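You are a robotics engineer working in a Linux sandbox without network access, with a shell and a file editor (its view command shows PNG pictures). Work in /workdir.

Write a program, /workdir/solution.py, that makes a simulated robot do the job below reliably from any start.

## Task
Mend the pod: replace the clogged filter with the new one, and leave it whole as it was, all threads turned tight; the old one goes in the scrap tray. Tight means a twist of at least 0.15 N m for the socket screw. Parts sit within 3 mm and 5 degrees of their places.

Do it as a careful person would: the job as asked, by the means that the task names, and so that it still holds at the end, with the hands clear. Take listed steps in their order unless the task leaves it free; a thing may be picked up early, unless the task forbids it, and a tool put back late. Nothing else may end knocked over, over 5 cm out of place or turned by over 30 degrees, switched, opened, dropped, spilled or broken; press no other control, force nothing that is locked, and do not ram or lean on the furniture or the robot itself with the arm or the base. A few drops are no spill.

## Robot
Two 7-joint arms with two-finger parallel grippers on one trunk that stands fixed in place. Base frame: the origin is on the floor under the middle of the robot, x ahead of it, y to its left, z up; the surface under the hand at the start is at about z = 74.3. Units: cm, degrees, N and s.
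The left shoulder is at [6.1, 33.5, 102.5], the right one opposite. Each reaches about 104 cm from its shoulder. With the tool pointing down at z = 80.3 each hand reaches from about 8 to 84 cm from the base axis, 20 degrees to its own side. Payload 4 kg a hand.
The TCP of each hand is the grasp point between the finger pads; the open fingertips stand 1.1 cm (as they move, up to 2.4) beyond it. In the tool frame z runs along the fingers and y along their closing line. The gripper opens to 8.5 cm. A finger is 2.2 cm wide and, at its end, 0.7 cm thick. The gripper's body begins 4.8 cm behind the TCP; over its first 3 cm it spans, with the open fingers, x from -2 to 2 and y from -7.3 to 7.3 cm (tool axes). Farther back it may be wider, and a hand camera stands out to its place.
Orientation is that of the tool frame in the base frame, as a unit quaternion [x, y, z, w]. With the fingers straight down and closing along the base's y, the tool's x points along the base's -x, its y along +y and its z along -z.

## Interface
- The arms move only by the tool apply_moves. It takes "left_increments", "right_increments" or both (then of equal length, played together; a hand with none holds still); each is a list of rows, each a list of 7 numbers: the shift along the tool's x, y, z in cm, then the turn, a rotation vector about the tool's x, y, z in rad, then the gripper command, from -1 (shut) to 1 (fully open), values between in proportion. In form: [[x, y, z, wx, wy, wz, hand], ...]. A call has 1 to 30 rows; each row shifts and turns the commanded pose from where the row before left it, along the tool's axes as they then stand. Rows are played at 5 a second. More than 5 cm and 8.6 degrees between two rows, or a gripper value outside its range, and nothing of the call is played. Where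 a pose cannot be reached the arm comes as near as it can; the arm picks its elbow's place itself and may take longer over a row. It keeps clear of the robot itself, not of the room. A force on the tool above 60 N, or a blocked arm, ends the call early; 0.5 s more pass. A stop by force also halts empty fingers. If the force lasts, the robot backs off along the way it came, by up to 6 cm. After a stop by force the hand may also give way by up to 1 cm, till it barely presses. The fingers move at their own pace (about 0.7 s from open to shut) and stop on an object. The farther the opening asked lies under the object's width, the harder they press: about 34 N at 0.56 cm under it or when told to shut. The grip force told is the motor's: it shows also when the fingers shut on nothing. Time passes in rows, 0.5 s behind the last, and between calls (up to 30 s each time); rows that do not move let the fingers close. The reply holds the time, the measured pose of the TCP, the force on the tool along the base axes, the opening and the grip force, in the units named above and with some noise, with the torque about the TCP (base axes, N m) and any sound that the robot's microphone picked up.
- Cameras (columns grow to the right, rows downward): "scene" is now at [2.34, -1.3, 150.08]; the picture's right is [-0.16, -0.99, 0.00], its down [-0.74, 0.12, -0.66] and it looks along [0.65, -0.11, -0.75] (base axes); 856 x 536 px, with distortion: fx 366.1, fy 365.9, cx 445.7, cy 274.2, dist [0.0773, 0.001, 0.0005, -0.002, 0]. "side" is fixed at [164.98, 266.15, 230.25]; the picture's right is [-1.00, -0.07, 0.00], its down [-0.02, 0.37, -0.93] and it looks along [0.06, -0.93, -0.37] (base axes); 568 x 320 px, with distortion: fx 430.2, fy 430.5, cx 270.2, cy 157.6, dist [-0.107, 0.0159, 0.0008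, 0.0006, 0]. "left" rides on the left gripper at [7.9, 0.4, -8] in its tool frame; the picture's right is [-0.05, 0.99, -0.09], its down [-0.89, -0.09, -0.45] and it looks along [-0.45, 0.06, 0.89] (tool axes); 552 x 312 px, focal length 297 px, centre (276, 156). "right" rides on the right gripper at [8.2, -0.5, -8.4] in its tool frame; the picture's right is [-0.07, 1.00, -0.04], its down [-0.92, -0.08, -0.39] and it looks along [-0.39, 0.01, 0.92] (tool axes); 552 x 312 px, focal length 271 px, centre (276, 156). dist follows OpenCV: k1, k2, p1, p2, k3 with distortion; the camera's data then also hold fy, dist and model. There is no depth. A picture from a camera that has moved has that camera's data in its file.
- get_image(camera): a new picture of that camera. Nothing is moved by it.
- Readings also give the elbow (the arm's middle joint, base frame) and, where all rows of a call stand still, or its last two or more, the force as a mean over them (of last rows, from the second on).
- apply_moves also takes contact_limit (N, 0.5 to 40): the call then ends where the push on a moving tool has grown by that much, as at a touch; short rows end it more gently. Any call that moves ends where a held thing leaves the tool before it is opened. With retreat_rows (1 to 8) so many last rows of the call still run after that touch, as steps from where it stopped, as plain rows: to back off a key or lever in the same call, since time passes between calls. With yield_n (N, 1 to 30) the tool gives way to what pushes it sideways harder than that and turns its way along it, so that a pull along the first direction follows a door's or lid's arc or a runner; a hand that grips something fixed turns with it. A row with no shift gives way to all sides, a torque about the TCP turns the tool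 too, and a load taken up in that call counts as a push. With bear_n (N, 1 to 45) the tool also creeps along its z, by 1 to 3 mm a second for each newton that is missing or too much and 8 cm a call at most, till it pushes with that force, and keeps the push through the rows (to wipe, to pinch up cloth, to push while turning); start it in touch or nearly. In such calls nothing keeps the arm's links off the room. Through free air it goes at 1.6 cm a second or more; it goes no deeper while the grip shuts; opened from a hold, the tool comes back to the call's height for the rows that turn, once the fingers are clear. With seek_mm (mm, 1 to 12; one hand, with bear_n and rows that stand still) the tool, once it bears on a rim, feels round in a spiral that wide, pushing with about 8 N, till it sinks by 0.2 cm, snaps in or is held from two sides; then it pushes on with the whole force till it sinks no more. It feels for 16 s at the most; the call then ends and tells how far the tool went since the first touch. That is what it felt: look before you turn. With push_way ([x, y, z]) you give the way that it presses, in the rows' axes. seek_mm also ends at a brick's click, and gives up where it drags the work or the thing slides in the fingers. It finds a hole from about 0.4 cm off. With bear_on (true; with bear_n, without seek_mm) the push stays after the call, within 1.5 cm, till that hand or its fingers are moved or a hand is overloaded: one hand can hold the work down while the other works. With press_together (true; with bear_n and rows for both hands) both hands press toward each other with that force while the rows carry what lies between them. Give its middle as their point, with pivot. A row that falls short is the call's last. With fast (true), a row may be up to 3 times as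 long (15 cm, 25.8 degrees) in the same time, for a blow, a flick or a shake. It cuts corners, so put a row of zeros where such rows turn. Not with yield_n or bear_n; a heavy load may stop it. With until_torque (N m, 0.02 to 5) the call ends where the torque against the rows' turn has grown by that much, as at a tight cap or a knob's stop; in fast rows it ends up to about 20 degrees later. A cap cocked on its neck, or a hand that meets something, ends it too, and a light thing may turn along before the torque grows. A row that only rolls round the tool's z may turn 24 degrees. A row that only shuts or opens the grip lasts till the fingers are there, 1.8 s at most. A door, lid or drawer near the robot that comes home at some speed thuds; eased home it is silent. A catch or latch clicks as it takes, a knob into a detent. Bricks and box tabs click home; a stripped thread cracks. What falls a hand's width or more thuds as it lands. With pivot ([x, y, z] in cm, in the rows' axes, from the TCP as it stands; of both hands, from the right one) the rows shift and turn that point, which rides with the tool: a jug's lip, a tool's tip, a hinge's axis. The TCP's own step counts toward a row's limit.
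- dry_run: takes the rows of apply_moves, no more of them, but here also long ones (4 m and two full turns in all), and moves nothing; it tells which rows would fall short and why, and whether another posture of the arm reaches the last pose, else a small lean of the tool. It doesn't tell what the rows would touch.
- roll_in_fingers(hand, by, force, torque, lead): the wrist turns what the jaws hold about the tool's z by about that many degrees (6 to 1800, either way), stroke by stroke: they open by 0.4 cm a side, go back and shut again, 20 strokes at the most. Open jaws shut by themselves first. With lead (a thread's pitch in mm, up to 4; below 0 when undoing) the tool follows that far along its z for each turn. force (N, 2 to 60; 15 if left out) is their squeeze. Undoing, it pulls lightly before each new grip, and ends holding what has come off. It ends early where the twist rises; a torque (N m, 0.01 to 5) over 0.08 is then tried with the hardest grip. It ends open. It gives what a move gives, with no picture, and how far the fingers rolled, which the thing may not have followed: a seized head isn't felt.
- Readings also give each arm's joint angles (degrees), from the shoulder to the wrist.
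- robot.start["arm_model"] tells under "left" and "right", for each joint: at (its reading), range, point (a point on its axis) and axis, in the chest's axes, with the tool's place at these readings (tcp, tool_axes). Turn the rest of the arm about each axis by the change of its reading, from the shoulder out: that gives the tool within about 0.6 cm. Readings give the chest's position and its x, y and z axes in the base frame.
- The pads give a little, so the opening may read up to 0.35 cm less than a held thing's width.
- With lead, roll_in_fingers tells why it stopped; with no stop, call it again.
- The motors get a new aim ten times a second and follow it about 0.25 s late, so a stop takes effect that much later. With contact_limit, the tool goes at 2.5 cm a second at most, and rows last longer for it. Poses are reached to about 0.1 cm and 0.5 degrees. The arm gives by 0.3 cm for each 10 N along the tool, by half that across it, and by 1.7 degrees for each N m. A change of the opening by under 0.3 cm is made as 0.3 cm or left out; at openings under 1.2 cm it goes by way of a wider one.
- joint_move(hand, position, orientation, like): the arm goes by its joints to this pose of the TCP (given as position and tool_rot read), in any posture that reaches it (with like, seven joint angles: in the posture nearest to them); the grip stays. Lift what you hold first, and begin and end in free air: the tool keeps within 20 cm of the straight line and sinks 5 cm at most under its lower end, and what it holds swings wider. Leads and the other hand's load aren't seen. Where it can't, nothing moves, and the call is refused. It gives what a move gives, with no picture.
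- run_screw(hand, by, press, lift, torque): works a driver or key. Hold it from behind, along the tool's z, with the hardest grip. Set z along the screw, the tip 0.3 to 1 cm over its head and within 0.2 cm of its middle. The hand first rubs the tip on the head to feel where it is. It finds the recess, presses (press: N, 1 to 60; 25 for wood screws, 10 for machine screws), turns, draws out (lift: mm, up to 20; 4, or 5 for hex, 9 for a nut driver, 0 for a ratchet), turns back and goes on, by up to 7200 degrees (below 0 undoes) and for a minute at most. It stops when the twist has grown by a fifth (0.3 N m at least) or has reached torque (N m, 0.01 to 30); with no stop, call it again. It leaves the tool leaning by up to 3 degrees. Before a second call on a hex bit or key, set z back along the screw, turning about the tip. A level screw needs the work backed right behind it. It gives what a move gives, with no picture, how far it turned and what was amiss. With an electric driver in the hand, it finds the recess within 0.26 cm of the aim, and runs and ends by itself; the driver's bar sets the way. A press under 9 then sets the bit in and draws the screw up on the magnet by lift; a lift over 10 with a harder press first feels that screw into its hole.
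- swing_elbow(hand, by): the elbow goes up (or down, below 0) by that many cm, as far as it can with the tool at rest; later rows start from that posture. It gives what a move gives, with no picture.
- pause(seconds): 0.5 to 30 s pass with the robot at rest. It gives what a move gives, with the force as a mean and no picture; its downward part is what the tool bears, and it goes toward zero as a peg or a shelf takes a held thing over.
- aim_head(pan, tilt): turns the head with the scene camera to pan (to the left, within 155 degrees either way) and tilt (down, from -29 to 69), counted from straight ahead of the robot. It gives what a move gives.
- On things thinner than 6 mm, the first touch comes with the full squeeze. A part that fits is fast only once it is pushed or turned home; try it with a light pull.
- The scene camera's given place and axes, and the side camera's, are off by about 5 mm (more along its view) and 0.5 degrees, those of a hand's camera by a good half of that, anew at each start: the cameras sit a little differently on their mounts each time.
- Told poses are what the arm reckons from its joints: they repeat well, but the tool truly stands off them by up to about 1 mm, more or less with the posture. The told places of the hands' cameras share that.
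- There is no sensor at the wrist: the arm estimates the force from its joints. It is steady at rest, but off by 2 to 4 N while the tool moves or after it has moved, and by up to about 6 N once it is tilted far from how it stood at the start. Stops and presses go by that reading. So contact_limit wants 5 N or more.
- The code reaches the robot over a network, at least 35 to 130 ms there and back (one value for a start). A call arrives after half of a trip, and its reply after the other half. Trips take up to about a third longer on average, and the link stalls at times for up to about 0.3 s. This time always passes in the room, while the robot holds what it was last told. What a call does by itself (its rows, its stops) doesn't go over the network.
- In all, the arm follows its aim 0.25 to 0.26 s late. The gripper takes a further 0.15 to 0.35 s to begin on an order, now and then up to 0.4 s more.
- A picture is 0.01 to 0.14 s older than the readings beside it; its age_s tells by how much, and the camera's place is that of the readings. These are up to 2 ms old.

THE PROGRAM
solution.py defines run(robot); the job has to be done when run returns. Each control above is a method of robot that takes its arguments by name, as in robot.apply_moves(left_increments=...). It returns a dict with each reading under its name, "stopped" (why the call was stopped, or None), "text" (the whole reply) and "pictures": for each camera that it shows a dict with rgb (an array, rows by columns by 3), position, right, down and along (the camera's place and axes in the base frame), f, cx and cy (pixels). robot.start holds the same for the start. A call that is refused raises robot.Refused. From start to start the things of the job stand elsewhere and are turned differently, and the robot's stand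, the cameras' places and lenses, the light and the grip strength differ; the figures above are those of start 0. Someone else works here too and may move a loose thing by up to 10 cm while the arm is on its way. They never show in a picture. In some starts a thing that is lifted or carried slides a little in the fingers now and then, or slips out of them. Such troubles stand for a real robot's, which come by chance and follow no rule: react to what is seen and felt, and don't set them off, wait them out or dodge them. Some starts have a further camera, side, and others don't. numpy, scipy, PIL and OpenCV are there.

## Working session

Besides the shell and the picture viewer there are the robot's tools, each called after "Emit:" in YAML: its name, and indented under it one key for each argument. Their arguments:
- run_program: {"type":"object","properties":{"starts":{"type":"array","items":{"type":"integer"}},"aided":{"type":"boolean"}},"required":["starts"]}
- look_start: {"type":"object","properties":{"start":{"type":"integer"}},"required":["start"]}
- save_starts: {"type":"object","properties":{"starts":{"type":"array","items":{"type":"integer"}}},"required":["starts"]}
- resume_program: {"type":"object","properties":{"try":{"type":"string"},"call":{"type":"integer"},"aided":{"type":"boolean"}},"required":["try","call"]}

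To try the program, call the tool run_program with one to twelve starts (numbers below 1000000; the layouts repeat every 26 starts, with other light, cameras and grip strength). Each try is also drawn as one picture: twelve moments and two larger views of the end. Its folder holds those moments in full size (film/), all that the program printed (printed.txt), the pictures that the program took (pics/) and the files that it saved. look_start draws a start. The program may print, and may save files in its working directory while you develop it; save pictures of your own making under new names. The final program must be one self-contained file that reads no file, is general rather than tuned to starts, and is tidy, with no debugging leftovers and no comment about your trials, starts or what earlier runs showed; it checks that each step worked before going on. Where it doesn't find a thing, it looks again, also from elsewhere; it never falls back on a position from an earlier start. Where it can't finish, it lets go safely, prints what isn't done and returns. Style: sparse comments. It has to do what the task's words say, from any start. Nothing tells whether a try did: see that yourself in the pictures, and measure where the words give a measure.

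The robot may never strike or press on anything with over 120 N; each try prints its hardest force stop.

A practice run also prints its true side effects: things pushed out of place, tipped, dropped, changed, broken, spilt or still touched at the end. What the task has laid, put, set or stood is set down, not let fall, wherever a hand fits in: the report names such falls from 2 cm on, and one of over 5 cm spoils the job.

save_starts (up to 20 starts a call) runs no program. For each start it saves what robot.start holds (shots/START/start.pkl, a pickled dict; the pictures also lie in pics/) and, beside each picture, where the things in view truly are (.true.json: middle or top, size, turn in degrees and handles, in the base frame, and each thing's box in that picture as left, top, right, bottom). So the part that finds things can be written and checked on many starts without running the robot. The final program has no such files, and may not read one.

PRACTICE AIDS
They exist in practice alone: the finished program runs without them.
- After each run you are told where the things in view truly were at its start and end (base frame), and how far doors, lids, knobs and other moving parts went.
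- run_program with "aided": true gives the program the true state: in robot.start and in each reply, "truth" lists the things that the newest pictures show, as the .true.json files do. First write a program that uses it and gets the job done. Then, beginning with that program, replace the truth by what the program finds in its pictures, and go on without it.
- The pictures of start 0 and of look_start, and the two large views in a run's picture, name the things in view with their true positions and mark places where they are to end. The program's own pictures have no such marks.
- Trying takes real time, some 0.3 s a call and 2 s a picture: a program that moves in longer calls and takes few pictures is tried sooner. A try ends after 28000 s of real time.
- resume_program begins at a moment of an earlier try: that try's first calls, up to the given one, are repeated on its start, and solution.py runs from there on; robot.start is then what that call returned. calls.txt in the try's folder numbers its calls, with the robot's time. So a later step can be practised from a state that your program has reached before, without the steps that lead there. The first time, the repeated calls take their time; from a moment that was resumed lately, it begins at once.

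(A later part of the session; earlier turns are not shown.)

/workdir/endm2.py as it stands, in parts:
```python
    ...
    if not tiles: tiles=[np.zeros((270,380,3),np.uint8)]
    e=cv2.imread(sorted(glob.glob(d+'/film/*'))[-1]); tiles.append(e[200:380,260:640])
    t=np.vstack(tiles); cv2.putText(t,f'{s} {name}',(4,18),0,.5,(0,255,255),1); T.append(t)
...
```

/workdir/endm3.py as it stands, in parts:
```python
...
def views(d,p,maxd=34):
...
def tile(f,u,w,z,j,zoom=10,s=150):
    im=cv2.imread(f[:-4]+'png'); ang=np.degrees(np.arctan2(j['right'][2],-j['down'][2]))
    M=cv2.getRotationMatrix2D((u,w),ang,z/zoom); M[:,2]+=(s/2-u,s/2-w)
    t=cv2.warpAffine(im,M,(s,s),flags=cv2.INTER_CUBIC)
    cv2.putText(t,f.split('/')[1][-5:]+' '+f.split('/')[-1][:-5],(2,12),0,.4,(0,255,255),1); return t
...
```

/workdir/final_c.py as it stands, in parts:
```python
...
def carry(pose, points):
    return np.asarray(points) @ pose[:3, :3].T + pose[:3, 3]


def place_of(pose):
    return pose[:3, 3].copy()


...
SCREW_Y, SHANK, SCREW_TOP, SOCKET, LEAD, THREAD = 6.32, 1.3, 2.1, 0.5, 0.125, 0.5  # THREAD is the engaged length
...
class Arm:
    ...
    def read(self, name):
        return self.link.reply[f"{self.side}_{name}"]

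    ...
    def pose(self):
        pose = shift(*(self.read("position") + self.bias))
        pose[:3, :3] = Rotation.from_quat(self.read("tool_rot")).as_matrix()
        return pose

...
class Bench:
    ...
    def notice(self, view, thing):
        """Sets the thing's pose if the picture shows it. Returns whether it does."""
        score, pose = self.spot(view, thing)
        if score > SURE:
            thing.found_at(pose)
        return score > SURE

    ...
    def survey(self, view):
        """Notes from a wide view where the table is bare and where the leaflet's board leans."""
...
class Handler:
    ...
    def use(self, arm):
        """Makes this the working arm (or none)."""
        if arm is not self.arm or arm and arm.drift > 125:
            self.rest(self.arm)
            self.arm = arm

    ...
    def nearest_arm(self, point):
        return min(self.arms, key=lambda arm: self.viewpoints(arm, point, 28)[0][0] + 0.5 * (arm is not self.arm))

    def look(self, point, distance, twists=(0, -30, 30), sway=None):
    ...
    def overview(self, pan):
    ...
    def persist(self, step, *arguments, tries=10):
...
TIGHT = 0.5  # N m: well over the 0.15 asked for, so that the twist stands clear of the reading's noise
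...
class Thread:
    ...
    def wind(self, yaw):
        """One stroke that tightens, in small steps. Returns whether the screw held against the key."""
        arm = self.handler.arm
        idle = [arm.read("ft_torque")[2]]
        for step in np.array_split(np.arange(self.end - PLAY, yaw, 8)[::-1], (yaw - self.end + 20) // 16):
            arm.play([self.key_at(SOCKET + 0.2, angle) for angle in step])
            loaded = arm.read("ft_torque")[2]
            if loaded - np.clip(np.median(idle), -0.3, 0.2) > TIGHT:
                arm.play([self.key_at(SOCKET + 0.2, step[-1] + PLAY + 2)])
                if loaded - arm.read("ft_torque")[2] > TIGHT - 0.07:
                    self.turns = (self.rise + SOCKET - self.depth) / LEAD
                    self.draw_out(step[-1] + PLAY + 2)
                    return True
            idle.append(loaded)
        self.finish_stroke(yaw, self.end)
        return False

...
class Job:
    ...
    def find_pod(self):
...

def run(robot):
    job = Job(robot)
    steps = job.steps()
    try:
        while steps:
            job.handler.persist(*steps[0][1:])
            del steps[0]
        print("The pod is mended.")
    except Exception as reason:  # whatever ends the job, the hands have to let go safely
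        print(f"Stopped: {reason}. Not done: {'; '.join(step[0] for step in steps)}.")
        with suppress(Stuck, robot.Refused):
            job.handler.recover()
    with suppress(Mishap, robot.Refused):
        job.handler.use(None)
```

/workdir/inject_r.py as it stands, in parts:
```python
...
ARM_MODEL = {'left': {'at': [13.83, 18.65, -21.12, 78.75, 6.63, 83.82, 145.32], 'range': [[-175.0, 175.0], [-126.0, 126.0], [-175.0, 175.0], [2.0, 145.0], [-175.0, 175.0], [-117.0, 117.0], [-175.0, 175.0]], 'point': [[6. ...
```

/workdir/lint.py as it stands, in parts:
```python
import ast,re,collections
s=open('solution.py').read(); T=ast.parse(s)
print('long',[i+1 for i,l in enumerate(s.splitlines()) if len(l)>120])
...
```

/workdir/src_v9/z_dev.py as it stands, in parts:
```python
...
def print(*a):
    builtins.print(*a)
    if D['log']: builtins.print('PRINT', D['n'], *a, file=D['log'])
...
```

View /workdir/pics/a.png

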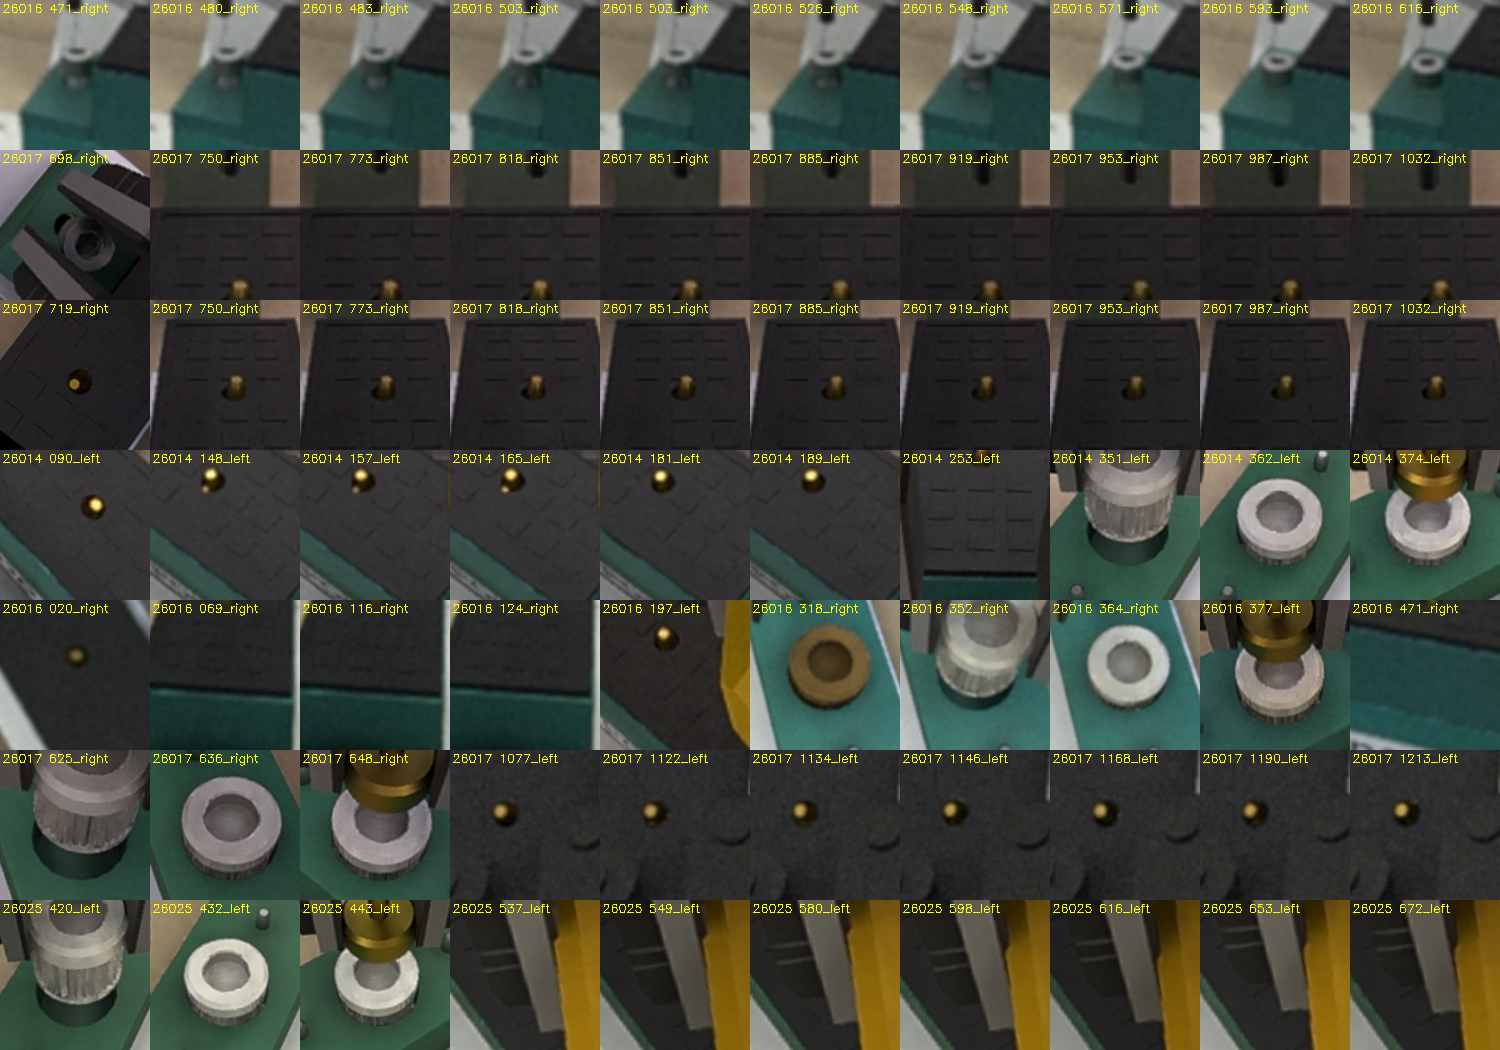

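```bash
cd /workdir && tail -3 runs/052_start26017/calls.txt && python3 - <<'EOF'
s=open('final_c.py').read()
i=s.index('def run(robot):')
open('solution.py','w').write(s[:i]+'''def run(robot):
    job = Job(robot)
    h = job.handler
    job.find_pod()
    print("pod", place_of(job.bench.pod.pose))
    h.use(h.nearest_arm(place_of(job.bench.pod.pose)))
    h.look(carry(job.threads[0].screw.pose, SCREW_TOP * Z), 22)
''')
EOF
```

```text
1302 1532.1 s apply_moves
1303 1532.2 s get_image
1304 1538.5 s apply_moves
```

Emit:
resume_program:
  try: "052_start26017"
  call: 1304

```text
start 26017: the program crashed; ended at 1539 s after 0 calls; force stops 0; side effects: none; picture: runs/053_start26017/film.png
truly, at the start (base frame, cm): new filter middle [65.2, -38.3, 76.4], turned -134.0 degrees; suction plate middle [71.9, -18.3, 82.7], turned -105.0 degrees; socket screw middle [73.5, -12.2, 81.6], turned -105.0 degrees; socket screw middle [70.3, -24.4, 81.6], turned -105.0 degrees; scrap tray top [61.5, -55.4, 75.3], turned -120.0 degrees; tee handle hex key middle [79.1, 11.3, 81.2], turned -105.0 degrees; scrap tray middle [61.5, -55.4, 76.3], turned -120.0 degrees
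truly, at the end (base frame, cm): suction plate middle [71.9, -18.3, 82.7], turned -104.0 degrees; socket screw middle [70.3, -24.4, 81.6], turned -129.0 degrees; clogged filter middle [61.6, -55.4, 76.8], turned -180.0 degrees; scrap tray top [61.5, -55.4, 75.3], turned -120.0 degrees; scrap tray middle [61.5, -55.4, 76.3], turned -120.0 degrees
Traceback (most recent call last):
  File "solution.py", line 1961, in run
    job = Job(robot)
  File "solution.py", line 1798, in __init__
    self.handler = Handler(robot)
                   ~~~~~~~^^^^^^^
  File "solution.py", line 1131, in __init__
    self.arms = [Arm(self.link, side) for side in ("left", "right")]
                 ~~~^^^^^^^^^^^^^^^^^
  File "solution.py", line 615, in __init__
    self.camera = inv(self.pose) @ View(link.reply["pictures"][side]).camera
                                        ~~~~~~~~~~~~~~~~~~~~~~^^^^^^
KeyError: 'left'
```

```bash
cd /workdir && cp final_c.py solution.py && cmp solution.py runs/052_start26017/solution.py && echo restored
```

```text
restored
```

```bash
cd /workdir && grep -n "def dev_start" -A32 src/z_dev.py | head -70; grep -n "robot.start\|arm_model" final_c.py
```

```text
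21:def dev_start(robot):
22-    D['log'] = open('log.txt', 'w', buffering=1); D['trace'] = open('trace.txt', 'w', buffering=1); D['tru'] = open('truth.txt', 'w', buffering=1); D['t0'] = time.process_time()
23-    return Spy(robot)
24-def dev_end(job): print('t', D['t'], 'calls', D['n'], 'cpu', round(time.process_time() - D['t0']))
25-def print(*a):
26-    builtins.print(*a)
27-    if D['log']: builtins.print('PRINT', D['n'], *a, file=D['log'])
28-MID = {'hex key': 5.7, 'suction plate': 1.65, 'touch valve': 1.4, 'clogged filter': 1.5, 'new filter': 1.5, 'socket screw': 1.05, 'scrap tray': 1.5, 'pod': 7.85}
29-def versus(thing, pose):
30-    if pose is None or thing.name not in MID: return ''
31-    c = carry(pose, MID[thing.name] * Z); name = 'suction plate' if thing.name == 'pod' else thing.name
32-    T = [t for t in D['truth'] if t['name'].endswith(name) and 'centre' in t]
33-    if not T: return f' at {fmt(c)} tilt {tilt_of(pose):.1f}'
34-    t = min(T, key=lambda t: norm(c - t['centre']))
35-    return f" ERR {fmt(c - t['centre'])} yaw {yaw_of(pose):.1f}/{t['yaw'] + 90} tilt {tilt_of(pose):.1f}/{t['tilt']}"
36-def packed(view):
37-    v = copy(view); v.image = None; v.grains = {}; v.speck_maps = {}; v.rgb = cv2.imencode('.png', view.rgb)[1]
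38-    plain = lambda L: [(sh.__dict__, p) for sh, p in L]
39-    v.screens, v.hands = plain(view.screens), plain(view.hands)
40-    return v.__dict__
41-def note(*a, show=None, truth=None, job=None, views=(), bench=None, point=None):
42-    s = ' '.join(map(fmt, a))
43-    if show:
44-        view, thing, pose = show; s += versus(thing, pose)
45-        if D['log']:
46-            D['shot'] += 1; s += f" #{D['shot']}"
47-            more = dict(views=[packed(v) for v in views], point=point, table=bench.table, index=bench.things.index(thing), things=[(t.shape and t.shape.__dict__, t.pose, t.last_seen, t.seats, t.berth) for t in bench.things]) if bench else {}
48-            pickle.dump(dict(view=packed(view), name=thing.name, shape=thing.shape.__dict__, pose=pose, was=thing.pose, truth=D['truth'], text=s, **more), open(f"s{D['shot']:03}.pkl", 'wb'))
49-    if truth: s += versus(*truth)
50-    builtins.print(D['n'], D['t'], s, file=D['log'] or sys.stdout)
51-def trace(arm, options):
52-    r = arm.link.reply
53-    ex = [x for x in r['text'].split('\n') if not x.startswith(('t:', 'left_', 'right_', 'chest', 'head', 'left joints', 'right joints', 'stops so far'))]
591:        self.robot, self.reply = robot, robot.start
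605:        self.model = link.reply["arm_model"][side]
```

```bash
cd /workdir && sed -n 585,622p final_c.py; sed -n 1,20p src/z_dev.py | cut -c1-260; head -30 inject_r.py | cut -c1-220
```

```text
class Link:
    """The robot and its latest readings."""

    def __init__(self, robot):
        self.robot, self.reply = robot, robot.start

    def call(self, control, **arguments):
        self.reply = getattr(self.robot, control)(**arguments)

    def view(self, camera):
        return View(self.robot.get_image(camera=camera)["pictures"][camera])


class Arm:
    """Tracks the commanded pose (aim) of one hand, and the pose (hold) of what it holds in the tool's frame."""

    def __init__(self, link, side):
        self.link, self.side = link, side
        self.model = link.reply["arm_model"][side]
        self.chest = np.array(link.reply["chest position"], float)
        joints = np.array(self.model["point"], float)
        shoulder = np.r_[joints[0, :2], joints[1, 2]]
        self.shoulder = self.chest + shoulder
        self.upper, self.fore = norm(joints[3] - shoulder), norm(joints[5] - joints[3])
        self.hand = norm(joints[5] - self.model["tcp"])
        self.reach = self.upper + self.fore - 1.2
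        self.bias, self.mount = np.zeros(3), np.eye(4)
        self.aim, self.opening = self.pose, WIDE
        self.camera = inv(self.pose) @ View(link.reply["pictures"][side]).camera
        self.home = self.pose_at(HOME)
        self.held = self.grip = self.hold = self.seen_hold = None

    def read(self, name):
        return self.link.reply[f"{self.side}_{name}"]

    @property
import pickle, sys, time, builtins
np.set_printoptions(suppress=True, precision=2, linewidth=200)
D = dict(robot=None, log=None, t=0, n=0, truth=[], shot=0)
def fmt(a):
    if isinstance(a, (float, np.floating)): return f"{a:.2f}"
    if isinstance(a, (list, tuple)): return "[" + " ".join(map(fmt, a)) + "]"
    if isinstance(a, np.ndarray): return fmt(a.tolist())
    return str(a)
class Spy:
    def __init__(s, r): s.r = r; s.start = r.start; s.Refused = r.Refused
    def __getattr__(s, k):
        if k.startswith('__'): raise AttributeError(k)
        def f(**kw):
            out = getattr(s.r, k)(**kw); D['n'] += 1; D['t'] = out.get('t', D['t'])
            if k == 'get_image':
                D['truth'] = out.get('truth') or []
                builtins.print(D['n'], D['t'], *[f"| {t['name'].split()[-2][:3]}{t['name'].split()[-1][:3]} {fmt(t['centre'])} y{t['yaw']} t{t.get('tilt')}" for t in D['truth'] if 'centre' in t], file=D['tru'])
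            return out
        return f
    def __getstate__(s): return {}
_ds = dev_start
def dev_start(robot):
    r = _ds(robot)
    builtins.print(sorted(k for k in r.start if not k.startswith(('left_', 'right_'))), list(r.start.get('pictures') or []))
    s = dict(r.start)
    s['pictures'] = {c: r.get_image(camera=c)['pictures'][c] for c in ('left', 'right')}
    s.setdefault('arm_model', ARM_MODEL)
    r.start = s
    return r
def _things(self):
    h, b = self.handler, self.bench
    view = h.overview(0.7 * b.pod.pose[1, 3])
    for thing in (b.key, b.rack, b.tray): b.notice(view, thing)
    b.survey(view)
def _state(self):
    for t in self.threads: t.turns = THREAD / LEAD; t.screw.pose = t.mouth
def _steps(self):
    return [("pod", self.find_pod), ("things", _things, self), ("key", self.find_berths), ("state", _state, self),
            ("put in the second screw", self.put_in_screw, self.threads[1]), ("tighten", self.tighten_screws)]
Job.steps = _steps
ARM_MODEL = {'left': {'at': [13.83, 18.65, -21.12, 78.75, 6.63, 83.82, 145.32], 'range': [[-175.0, 175.0], [-126.0, 126.0], [-175.0, 175.0], [2.0, 145.0], [-175.0, 175.0], [-117.0, 117.0], [-175.0, 175.0]], 'point': [[6.
```

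```bash
cd /workdir && python3 - <<'EOF'
s=open('final_c.py').read()
model=[l for l in open('inject_r.py') if l.startswith('ARM_MODEL')][0]
i=s.index('def run(robot):')
open('solution.py','w').write(s[:i]+model+'''

class Resumed:
    def __init__(self, robot):
        self.robot = robot
        self.start = dict(robot.start, arm_model=ARM_MODEL,
                          pictures={c: robot.get_image(camera=c)["pictures"][c] for c in ("left", "right")})

    def __getattr__(self, name):
        return getattr(self.robot, name)


def run(robot):
    job = Job(Resumed(robot))
    h = job.handler
    job.find_pod()
    print("pod", place_of(job.bench.pod.pose))
    h.look(carry(job.threads[0].screw.pose, SCREW_TOP * Z), 24)
''')
EOF
```

```text
(no output)
```

Emit:
resume_program:
  try: "052_start26017"
  call: 1304

```text
start 26017: the program ran to its end; ended at 1567 s after 19 calls; force stops 0; side effects: none; picture: runs/054_start26017/film.png
truly, at the start (base frame, cm): new filter middle [65.2, -38.3, 76.4], turned -134.0 degrees; suction plate middle [71.9, -18.3, 82.7], turned -105.0 degrees; socket screw middle [73.5, -12.2, 81.6], turned -105.0 degrees; socket screw middle [70.3, -24.4, 81.6], turned -105.0 degrees; scrap tray top [61.5, -55.4, 75.3], turned -120.0 degrees; tee handle hex key middle [79.1, 11.3, 81.2], turned -105.0 degrees; scrap tray middle [61.5, -55.4, 76.3], turned -120.0 degrees
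truly, at the end (base frame, cm): touch valve middle [72.0, -18.3, 83.3], turned -104.0 degrees; suction plate middle [71.9, -18.3, 82.7], turned -104.0 degrees; socket screw middle [73.5, -12.2, 81.6], turned -114.0 degrees; socket screw middle [70.3, -24.4, 81.6], turned -129.0 degrees; clogged filter middle [61.6, -55.4, 76.8], turned -180.0 degrees; scrap tray top [61.5, -55.4, 75.3], turned -120.0 degrees; tee handle hex key middle [79.1, 11.4, 81.2], turned -105.0 degrees; vacuum pod leaflet middle [94.3, -27.6, 88.4], turned -101.0 degrees; scrap tray middle [61.5, -55.4, 76.3], turned -120.0 degrees
pod [ 71.93223402 -18.37551273  74.81725177]
```

```bash
cd /workdir && cp final_c.py solution.py && cmp solution.py runs/052_start26017/solution.py && echo restored
```

```text
restored
```

Emit:
run_program:
  starts: [26006,52000,52001,52002,52003,52004,52005,52007,52008,52009,52010,52011]

```text
start 26006: the program ran to its end; ended at 1353 s after 916 calls; force stops 0; side effects: none; picture: runs/055_start26006/film.png
truly, at the start (base frame, cm): new filter middle [56.8, -0.8, 74.6], turned -176.0 degrees; touch valve middle [68.1, 23.9, 81.6], turned -87.0 degrees; suction plate middle [68.1, 23.9, 81.0], turned -87.0 degrees; socket screw middle [67.8, 30.2, 79.9], turned -87.0 degrees; socket screw middle [68.5, 17.6, 79.9], turned -87.0 degrees; scrap tray top [73.4, 2.1, 73.5], turned -81.0 degrees; tee handle hex key middle [65.9, 54.4, 79.4], turned -87.0 degrees; scrap tray middle [73.4, 2.1, 74.6], turned -81.0 degrees
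truly, at the end (base frame, cm): new filter middle [68.2, 23.9, 79.2], turned 157.0 degrees; suction plate middle [68.1, 23.9, 81.0], turned -87.0 degrees; socket screw middle [67.8, 30.2, 79.9], turned 137.0 degrees; socket screw middle [68.5, 17.6, 79.9], turned -81.0 degrees; clogged filter middle [73.4, 2.2, 75.0], turned -51.0 degrees; scrap tray top [73.4, 2.1, 73.5], turned -81.0 degrees; tee handle hex key middle [65.9, 54.4, 79.4], turned -87.0 degrees
Trying again: the key has shifted in the fingers.
Trying again: the key has shifted in the fingers.
The pod is mended.

start 52000: the program ran to its end; ended at 1374 s after 1116 calls; force stops 0; side effects: none; picture: runs/055_start52000/film.png
truly, at the start (base frame, cm): new filter middle [67.8, -27.1, 75.8], turned -43.0 degrees; suction plate middle [69.9, -2.7, 82.1], turned -100.0 degrees; socket screw middle [71.0, 3.5, 81.0], turned -100.0 degrees; socket screw middle [68.8, -8.9, 81.0], turned -100.0 degrees; scrap tray top [58.6, -19.1, 74.7], turned 148.0 degrees; scrap tray middle [58.6, -19.1, 75.7], turned 148.0 degrees; tee handle hex key middle [74.6, 27.4, 80.6], turned -100.0 degrees
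truly, at the end (base frame, cm): suction plate middle [69.9, -2.7, 82.1], turned -100.0 degrees; socket screw middle [71.0, 3.5, 81.0], turned -33.0 degrees; socket screw middle [68.8, -8.9, 81.0], turned -71.0 degrees; clogged filter middle [58.7, -19.1, 76.2], turned -122.0 degrees; scrap tray top [58.6, -19.1, 74.7], turned 148.0 degrees
The pod is mended.

start 52001: the program ran to its end; ended at 1128 s after 800 calls; force stops 0; side effects: none; picture: runs/055_start52001/film.png
truly, at the start (base frame, cm): new filter middle [59.8, 8.7, 75.5], turned -35.0 degrees; suction plate middle [67.3, 20.3, 81.9], turned -82.0 degrees; socket screw middle [66.4, 26.5, 80.8], turned -82.0 degrees; socket screw middle [68.2, 14.0, 80.8], turned -82.0 degrees; scrap tray top [65.8, -14.7, 74.4], turned -69.0 degrees; tee handle hex key middle [62.6, 50.4, 80.3], turned -82.0 degrees
truly, at the end (base frame, cm): suction plate middle [67.4, 20.2, 81.9], turned -82.0 degrees; socket screw middle [66.4, 26.5, 80.8], turned 16.0 degrees; socket screw middle [68.2, 14.0, 80.8], turned -55.0 degrees; clogged filter middle [65.8, -14.8, 75.9], turned -68.0 degrees; scrap tray top [65.8, -14.7, 74.4], turned -69.0 degrees; tee handle hex key middle [62.5, 50.3, 80.3], turned -82.0 degrees
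The pod is mended.

start 52002: the program ran to its end; ended at 1266 s after 849 calls; force stops 0; side effects: none; picture: runs/055_start52002/film.png
truly, at the start (base frame, cm): new filter middle [79.1, -7.4, 76.2], turned 169.0 degrees; suction plate middle [68.0, 16.4, 82.5], turned -75.0 degrees; socket screw middle [66.4, 22.5, 81.4], turned -75.0 degrees; socket screw middle [69.6, 10.3, 81.4], turned -75.0 degrees; scrap tray top [68.5, -17.6, 75.1], turned -71.0 degrees; tee handle hex key middle [59.8, 45.7, 81.0], turned -75.0 degrees; scrap tray middle [68.5, -17.6, 76.2], turned -71.0 degrees
truly, at the end (base frame, cm): new filter middle [68.0, 16.3, 80.8], turned -146.0 degrees; suction plate middle [68.0, 16.3, 82.5], turned -75.0 degrees; socket screw middle [66.4, 22.5, 81.4], turned -27.0 degrees; socket screw middle [69.6, 10.3, 81.4], turned -55.0 degrees; clogged filter middle [68.5, -17.6, 76.6], turned -99.0 degrees; scrap tray top [68.5, -17.6, 75.1], turned -71.0 degrees; tee handle hex key middle [59.9, 45.6, 81.0], turned -75.0 degrees
Trying again: the suction plate slipped out of the fingers.
Trying again: the key has shifted in the fingers.
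The pod is mended.

start 52003: the program ran to its end; ended at 1045 s after 761 calls; force stops 0; side effects: none; picture: runs/055_start52003/film.png
truly, at the start (base frame, cm): new filter middle [69.1, -10.5, 75.7], turned -29.0 degrees; suction plate middle [66.4, 15.2, 82.1], turned -82.0 degrees; socket screw middle [65.6, 21.4, 81.0], turned -82.0 degrees; socket screw middle [67.2, 8.9, 81.0], turned -82.0 degrees; scrap tray top [56.5, -6.4, 74.6], turned -88.0 degrees; tee handle hex key middle [61.9, 45.3, 80.5], turned -82.0 degrees; scrap tray middle [56.5, -6.4, 75.7], turned -88.0 degrees
truly, at the end (base frame, cm): new filter middle [66.4, 15.1, 80.3], turned -51.0 degrees; suction plate middle [66.4, 15.2, 82.1], turned -82.0 degrees; socket screw middle [65.6, 21.4, 81.0], turned -22.0 degrees; socket screw middle [67.2, 8.9, 81.0], turned -64.0 degrees; clogged filter middle [56.6, -6.4, 76.1], turned -58.0 degrees; scrap tray top [56.5, -6.4, 74.6], turned -88.0 degrees; tee handle hex key middle [62.0, 45.3, 80.5], turned -82.0 degrees
The pod is mended.

start 52004: the program ran to its end; ended at 1163 s after 808 calls; force stops 0; side effects: none; picture: runs/055_start52004/film.png
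truly, at the start (base frame, cm): new filter middle [53.7, 17.2, 75.6], turned 99.0 degrees; suction plate middle [67.8, 22.1, 81.9], turned -83.0 degrees; socket screw middle [67.0, 28.3, 80.8], turned -83.0 degrees; socket screw middle [68.6, 15.8, 80.8], turned -83.0 degrees; scrap tray top [83.6, -0.2, 74.5], turned -8.0 degrees; tee handle hex key middle [63.4, 52.3, 80.4], turned -83.0 degrees
truly, at the end (base frame, cm): new filter middle [67.8, 22.0, 80.2], turned 77.0 degrees; suction plate middle [67.7, 22.1, 81.9], turned -82.0 degrees; socket screw middle [67.0, 28.3, 80.8], turned -44.0 degrees; socket screw middle [68.6, 15.8, 80.8], turned -82.0 degrees; clogged filter middle [83.7, -0.1, 76.0], turned -127.0 degrees; scrap tray top [83.6, -0.2, 74.5], turned -8.0 degrees; tee handle hex key middle [63.4, 52.3, 80.4], turned -83.0 degrees
The pod is mended.

start 52005: the program ran to its end; ended at 1213 s after 920 calls; force stops 0; side effects: none; picture: runs/055_start52005/film.png
truly, at the start (base frame, cm): new filter middle [71.4, 29.8, 75.8], turned -138.0 degrees; suction plate middle [70.9, 13.7, 82.1], turned -80.0 degrees; socket screw middle [69.7, 19.9, 81.0], turned -80.0 degrees; scrap tray top [73.8, -19.4, 74.7], turned -95.0 degrees; tee handle hex key middle [65.0, 43.6, 80.6], turned -80.0 degrees
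truly, at the end (base frame, cm): new filter middle [70.9, 13.6, 80.4], turned 172.0 degrees; suction plate middle [70.9, 13.7, 82.1], turned -80.0 degrees; socket screw middle [72.0, 7.5, 81.0], turned -96.0 degrees; clogged filter middle [73.9, -19.1, 76.2], turned -123.0 degrees; scrap tray top [73.8, -19.4, 74.7], turned -95.0 degrees; tee handle hex key middle [65.0, 43.5, 80.6], turned -79.0 degrees
Trying again: the key does not show in the fingers.
The pod is mended.

start 52007: the program ran to its end; ended at 1038 s after 769 calls; force stops 0; side effects: none; picture: runs/055_start52007/film.png
truly, at the start (base frame, cm): new filter middle [71.7, 27.9, 75.1], turned 160.0 degrees; suction plate middle [66.9, 15.1, 81.4], turned -80.0 degrees; socket screw middle [65.8, 21.3, 80.3], turned -80.0 degrees; socket screw middle [68.0, 8.9, 80.3], turned -80.0 degrees; scrap tray top [69.9, -20.4, 74.0], turned -106.0 degrees; tee handle hex key middle [61.1, 45.1, 79.9], turned -80.0 degrees; scrap tray middle [69.9, -20.4, 75.1], turned -106.0 degrees
truly, at the end (base frame, cm): new filter middle [67.0, 15.1, 79.7], turned 115.0 degrees; suction plate middle [66.9, 15.1, 81.4], turned -80.0 degrees; socket screw middle [65.8, 21.3, 80.3], turned -55.0 degrees; socket screw middle [68.0, 8.9, 80.3], turned -65.0 degrees; clogged filter middle [69.9, -20.4, 75.5], turned -107.0 degrees; scrap tray top [69.9, -20.4, 74.0], turned -106.0 degrees; tee handle hex key middle [61.1, 45.2, 79.9], turned -80.0 degrees
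The pod is mended.

start 52008: the program ran to its end; ended at 1090 s after 807 calls; force stops 0; side effects: none; picture: runs/055_start52008/film.png
truly, at the start (base frame, cm): new filter middle [53.4, 16.5, 76.0], turned 65.0 degrees; suction plate middle [66.6, 20.6, 82.4], turned -88.0 degrees; socket screw middle [66.4, 26.9, 81.3], turned -88.0 degrees; socket screw middle [66.9, 14.3, 81.3], turned -88.0 degrees; scrap tray top [65.4, -2.0, 75.0], turned 47.0 degrees; tee handle hex key middle [65.1, 51.1, 80.8], turned -88.0 degrees; scrap tray middle [65.4, -2.0, 76.1], turned 47.0 degrees
truly, at the end (base frame, cm): new filter middle [66.7, 20.6, 80.6], turned 37.0 degrees; suction plate middle [66.7, 20.6, 82.4], turned -88.0 degrees; socket screw middle [66.9, 14.3, 81.3], turned -81.0 degrees; clogged filter middle [65.4, -2.2, 76.5], turned -70.0 degrees; scrap tray top [65.4, -2.0, 75.0], turned 47.0 degrees; tee handle hex key middle [65.1, 51.1, 80.8], turned -88.0 degrees
The pod is mended.

start 52009: the program ran to its end; ended at 1384 s after 1133 calls; force stops 0; side effects: none; picture: runs/055_start52009/film.png
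truly, at the start (base frame, cm): new filter middle [75.4, 12.7, 75.4], turned 131.0 degrees; suction plate middle [68.4, -3.3, 81.7], turned -95.0 degrees; socket screw middle [68.9, 3.0, 80.6], turned -95.0 degrees; socket screw middle [67.9, -9.5, 80.6], turned -95.0 degrees; scrap tray top [68.3, -26.4, 74.3], turned -69.0 degrees; tee handle hex key middle [70.4, 27.2, 80.2], turned -95.0 degrees
truly, at the end (base frame, cm): new filter middle [68.5, -3.2, 80.0], turned 97.0 degrees; suction plate middle [68.4, -3.3, 81.7], turned -95.0 degrees; socket screw middle [68.9, 3.0, 80.6], turned -74.0 degrees; socket screw middle [67.9, -9.5, 80.6], turned -70.0 degrees; clogged filter middle [68.4, -26.5, 75.8], turned -166.0 degrees; scrap tray top [68.3, -26.4, 74.3], turned -69.0 degrees
The pod is mended.

start 52010: the program ran to its end; ended at 1855 s after 1427 calls; force stops 0; side effects: none; picture: runs/055_start52010/film.png
truly, at the start (base frame, cm): new filter middle [64.3, 1.4, 75.6], turned 146.0 degrees; suction plate middle [70.6, -9.2, 81.9], turned -98.0 degrees; socket screw middle [71.5, -3.0, 80.8], turned -98.0 degrees; socket screw middle [69.6, -15.4, 80.8], turned -98.0 degrees; scrap tray top [58.2, -42.0, 74.5], turned -119.0 degrees; tee handle hex key middle [74.5, 21.0, 80.4], turned -98.0 degrees; scrap tray middle [58.2, -42.0, 75.6], turned -119.0 degrees
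truly, at the end (base frame, cm): suction plate middle [70.6, -9.2, 81.9], turned -98.0 degrees; socket screw middle [71.5, -3.0, 80.8], turned -49.0 degrees; socket screw middle [69.6, -15.4, 80.8], turned -54.0 degrees; clogged filter middle [58.2, -42.1, 76.0], turned -148.0 degrees; scrap tray top [58.2, -42.0, 74.5], turned -119.0 degrees; scrap tray middle [58.2, -42.0, 75.6], turned -119.0 degrees
Trying again: the key has shifted in the fingers.
Trying again: the key does not go into the socket.
The pod is mended.

start 52011: the program ran to its end; ended at 1250 s after 833 calls; force stops 0; side effects: none; picture: runs/055_start52011/film.png
truly, at the start (base frame, cm): suction plate middle [70.0, 16.6, 82.2], turned -84.0 degrees; socket screw middle [69.4, 22.9, 81.1], turned -84.0 degrees; socket screw middle [70.6, 10.3, 81.1], turned -84.0 degrees; scrap tray top [67.3, -16.3, 74.7], turned -66.0 degrees; tee handle hex key middle [66.5, 46.9, 80.6], turned -84.0 degrees; scrap tray middle [67.3, -16.3, 75.8], turned -66.0 degrees
truly, at the end (base frame, cm): suction plate middle [70.0, 16.6, 82.2], turned -84.0 degrees; socket screw middle [69.4, 22.9, 81.1], turned -29.0 degrees; socket screw middle [70.6, 10.3, 81.1], turned -66.0 degrees; clogged filter middle [67.2, -16.4, 76.2], turned -103.0 degrees; scrap tray top [67.3, -16.3, 74.7], turned -66.0 degrees; tee handle hex key middle [66.5, 46.8, 80.6], turned -84.0 degrees
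Trying again: the key has shifted in the fingers.
The pod is mended.
```

```bash
cd /workdir && sed -i 's/e\[200:380,260:640\]/cv2.resize(e[100:260,130:468],(380,180))/' endm2.py && python3 endm2.py 055 "{26006:(68.1,23.9,81.0),52000:(69.9,-2.7,82.1),52001:(67.4,20.2,81.9),52002:(68,16.3,82.5),52003:(66.4,15.2,82.1),52004:(67.7,22.1,81.9),52005:(70.9,13.7,82.1),52007:(66.9,15.1,81.4),52008:(66.7,20.6,82.4),52009:(68.4,-3.3,81.7),52010:(70.6,-9.2,81.9),52011:(70,16.6,82.2)}" 4
python3 - <<'EOF'
src=open('endm3.py').read()
exec(src[:src.index('rows=[]')])
rows=[]
for s,p in ((52005,(69.7,19.9,81.9)),(52008,(66.4,26.9,82.2))):
    V=[v for v in views(f'runs/055_start{s}',p,40) if 'right' in v[0]]
    V=V[-(len(V)//2):]
    rows.append(np.hstack([tile(*V[int(k)]) for k in np.linspace(len(V)*.1,len(V)-1,10)]))
T=[]
for s,p in ((52000,(69.9,-2.7,80.9)),(52001,(67.4,20.2,80.7)),(52010,(70.6,-9.2,80.7)),(52011,(70,16.6,81))):
    V=views(f'runs/055_start{s}',p)
    def white(v):
        t=tile(*v)[62:88,62:88].astype(float); return np.percentile(t.min(2),50)
    T+=[tile(*v) for v in sorted(sorted(V,key=white)[-5:],key=lambda v:int(v[0].split('/')[-1].split('_')[0]))]
rows+=[np.hstack(T[:10]),np.hstack(T[10:])]
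cv2.imwrite('pics/a.png',np.vstack(rows))
EOF
python3 - <<'EOF'
s=open('final_c.py').read()
model=[l for l in open('inject_r.py') if l.startswith('ARM_MODEL')][0]
old='''                if loaded - arm.read("ft_torque")[2] > TIGHT - 0.07:
'''
assert s.count(old)==1
s=s.replace(old,'''                print("screw", self.side, "key turned", round(yaw - step[-1]), "loaded", loaded, "eased", arm.read("ft_torque")[2], "idle", idle)
'''+old)
i=s.index('def run(robot):')
open('solution.py','w').write(s[:i]+model+'''

class Resumed:
    def __init__(self, robot):
        self.robot = robot
        self.start = dict(robot.start, arm_model=ARM_MODEL,
                          pictures={c: robot.get_image(camera=c)["pictures"][c] for c in ("left", "right")})

    def __getattr__(self, name):
        return getattr(self.robot, name)


def run(robot):
    job = Job(Resumed(robot))
    h, b = job.handler, job.bench
    h.persist(job.find_pod)
    view = h.overview(0.7 * b.pod.pose[1, 3])
    for thing in (b.key, b.rack, b.tray):
        b.notice(view, thing)
    b.survey(view)
    h.persist(job.find_berths)
    h.persist(job.tighten_screws)
    h.use(None)
''')
EOF
cp solution.py recheck.py
```

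```text
(no output)
```

Emit:
resume_program:
  try: "055_start26006"
  call: 916

```text
start 26006: the program ran to its end; ended at 1528 s after 110 calls; force stops 0; side effects: none; picture: runs/056_start26006/film.png
truly, at the start (base frame, cm): new filter middle [56.8, -0.8, 74.6], turned -176.0 degrees; touch valve middle [68.1, 23.9, 81.6], turned -87.0 degrees; suction plate middle [68.1, 23.9, 81.0], turned -87.0 degrees; socket screw middle [67.8, 30.2, 79.9], turned -87.0 degrees; socket screw middle [68.5, 17.6, 79.9], turned -87.0 degrees; scrap tray top [73.4, 2.1, 73.5], turned -81.0 degrees; tee handle hex key middle [65.9, 54.4, 79.4], turned -87.0 degrees; scrap tray middle [73.4, 2.1, 74.6], turned -81.0 degrees
truly, at the end (base frame, cm): new filter middle [68.2, 23.9, 79.2], turned 157.0 degrees; suction plate middle [68.1, 23.9, 81.0], turned -87.0 degrees; socket screw middle [67.8, 30.2, 79.9], turned 79.0 degrees; socket screw middle [68.5, 17.6, 79.9], turned -112.0 degrees; clogged filter middle [73.4, 2.2, 75.0], turned -51.0 degrees; scrap tray top [73.4, 2.1, 73.5], turned -81.0 degrees; tee handle hex key middle [65.9, 54.2, 79.4], turned -87.0 degrees
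screw 1 key turned 16 loaded 1.76 eased -0.02 idle [1.03]
screw -1 key turned 16 loaded 1.42 eased -0.09 idle [0.77]
```

```bash
cd /workdir && cp final_c.py solution.py && cmp solution.py runs/055_start52011/solution.py && echo restored
```

```text
restored
```

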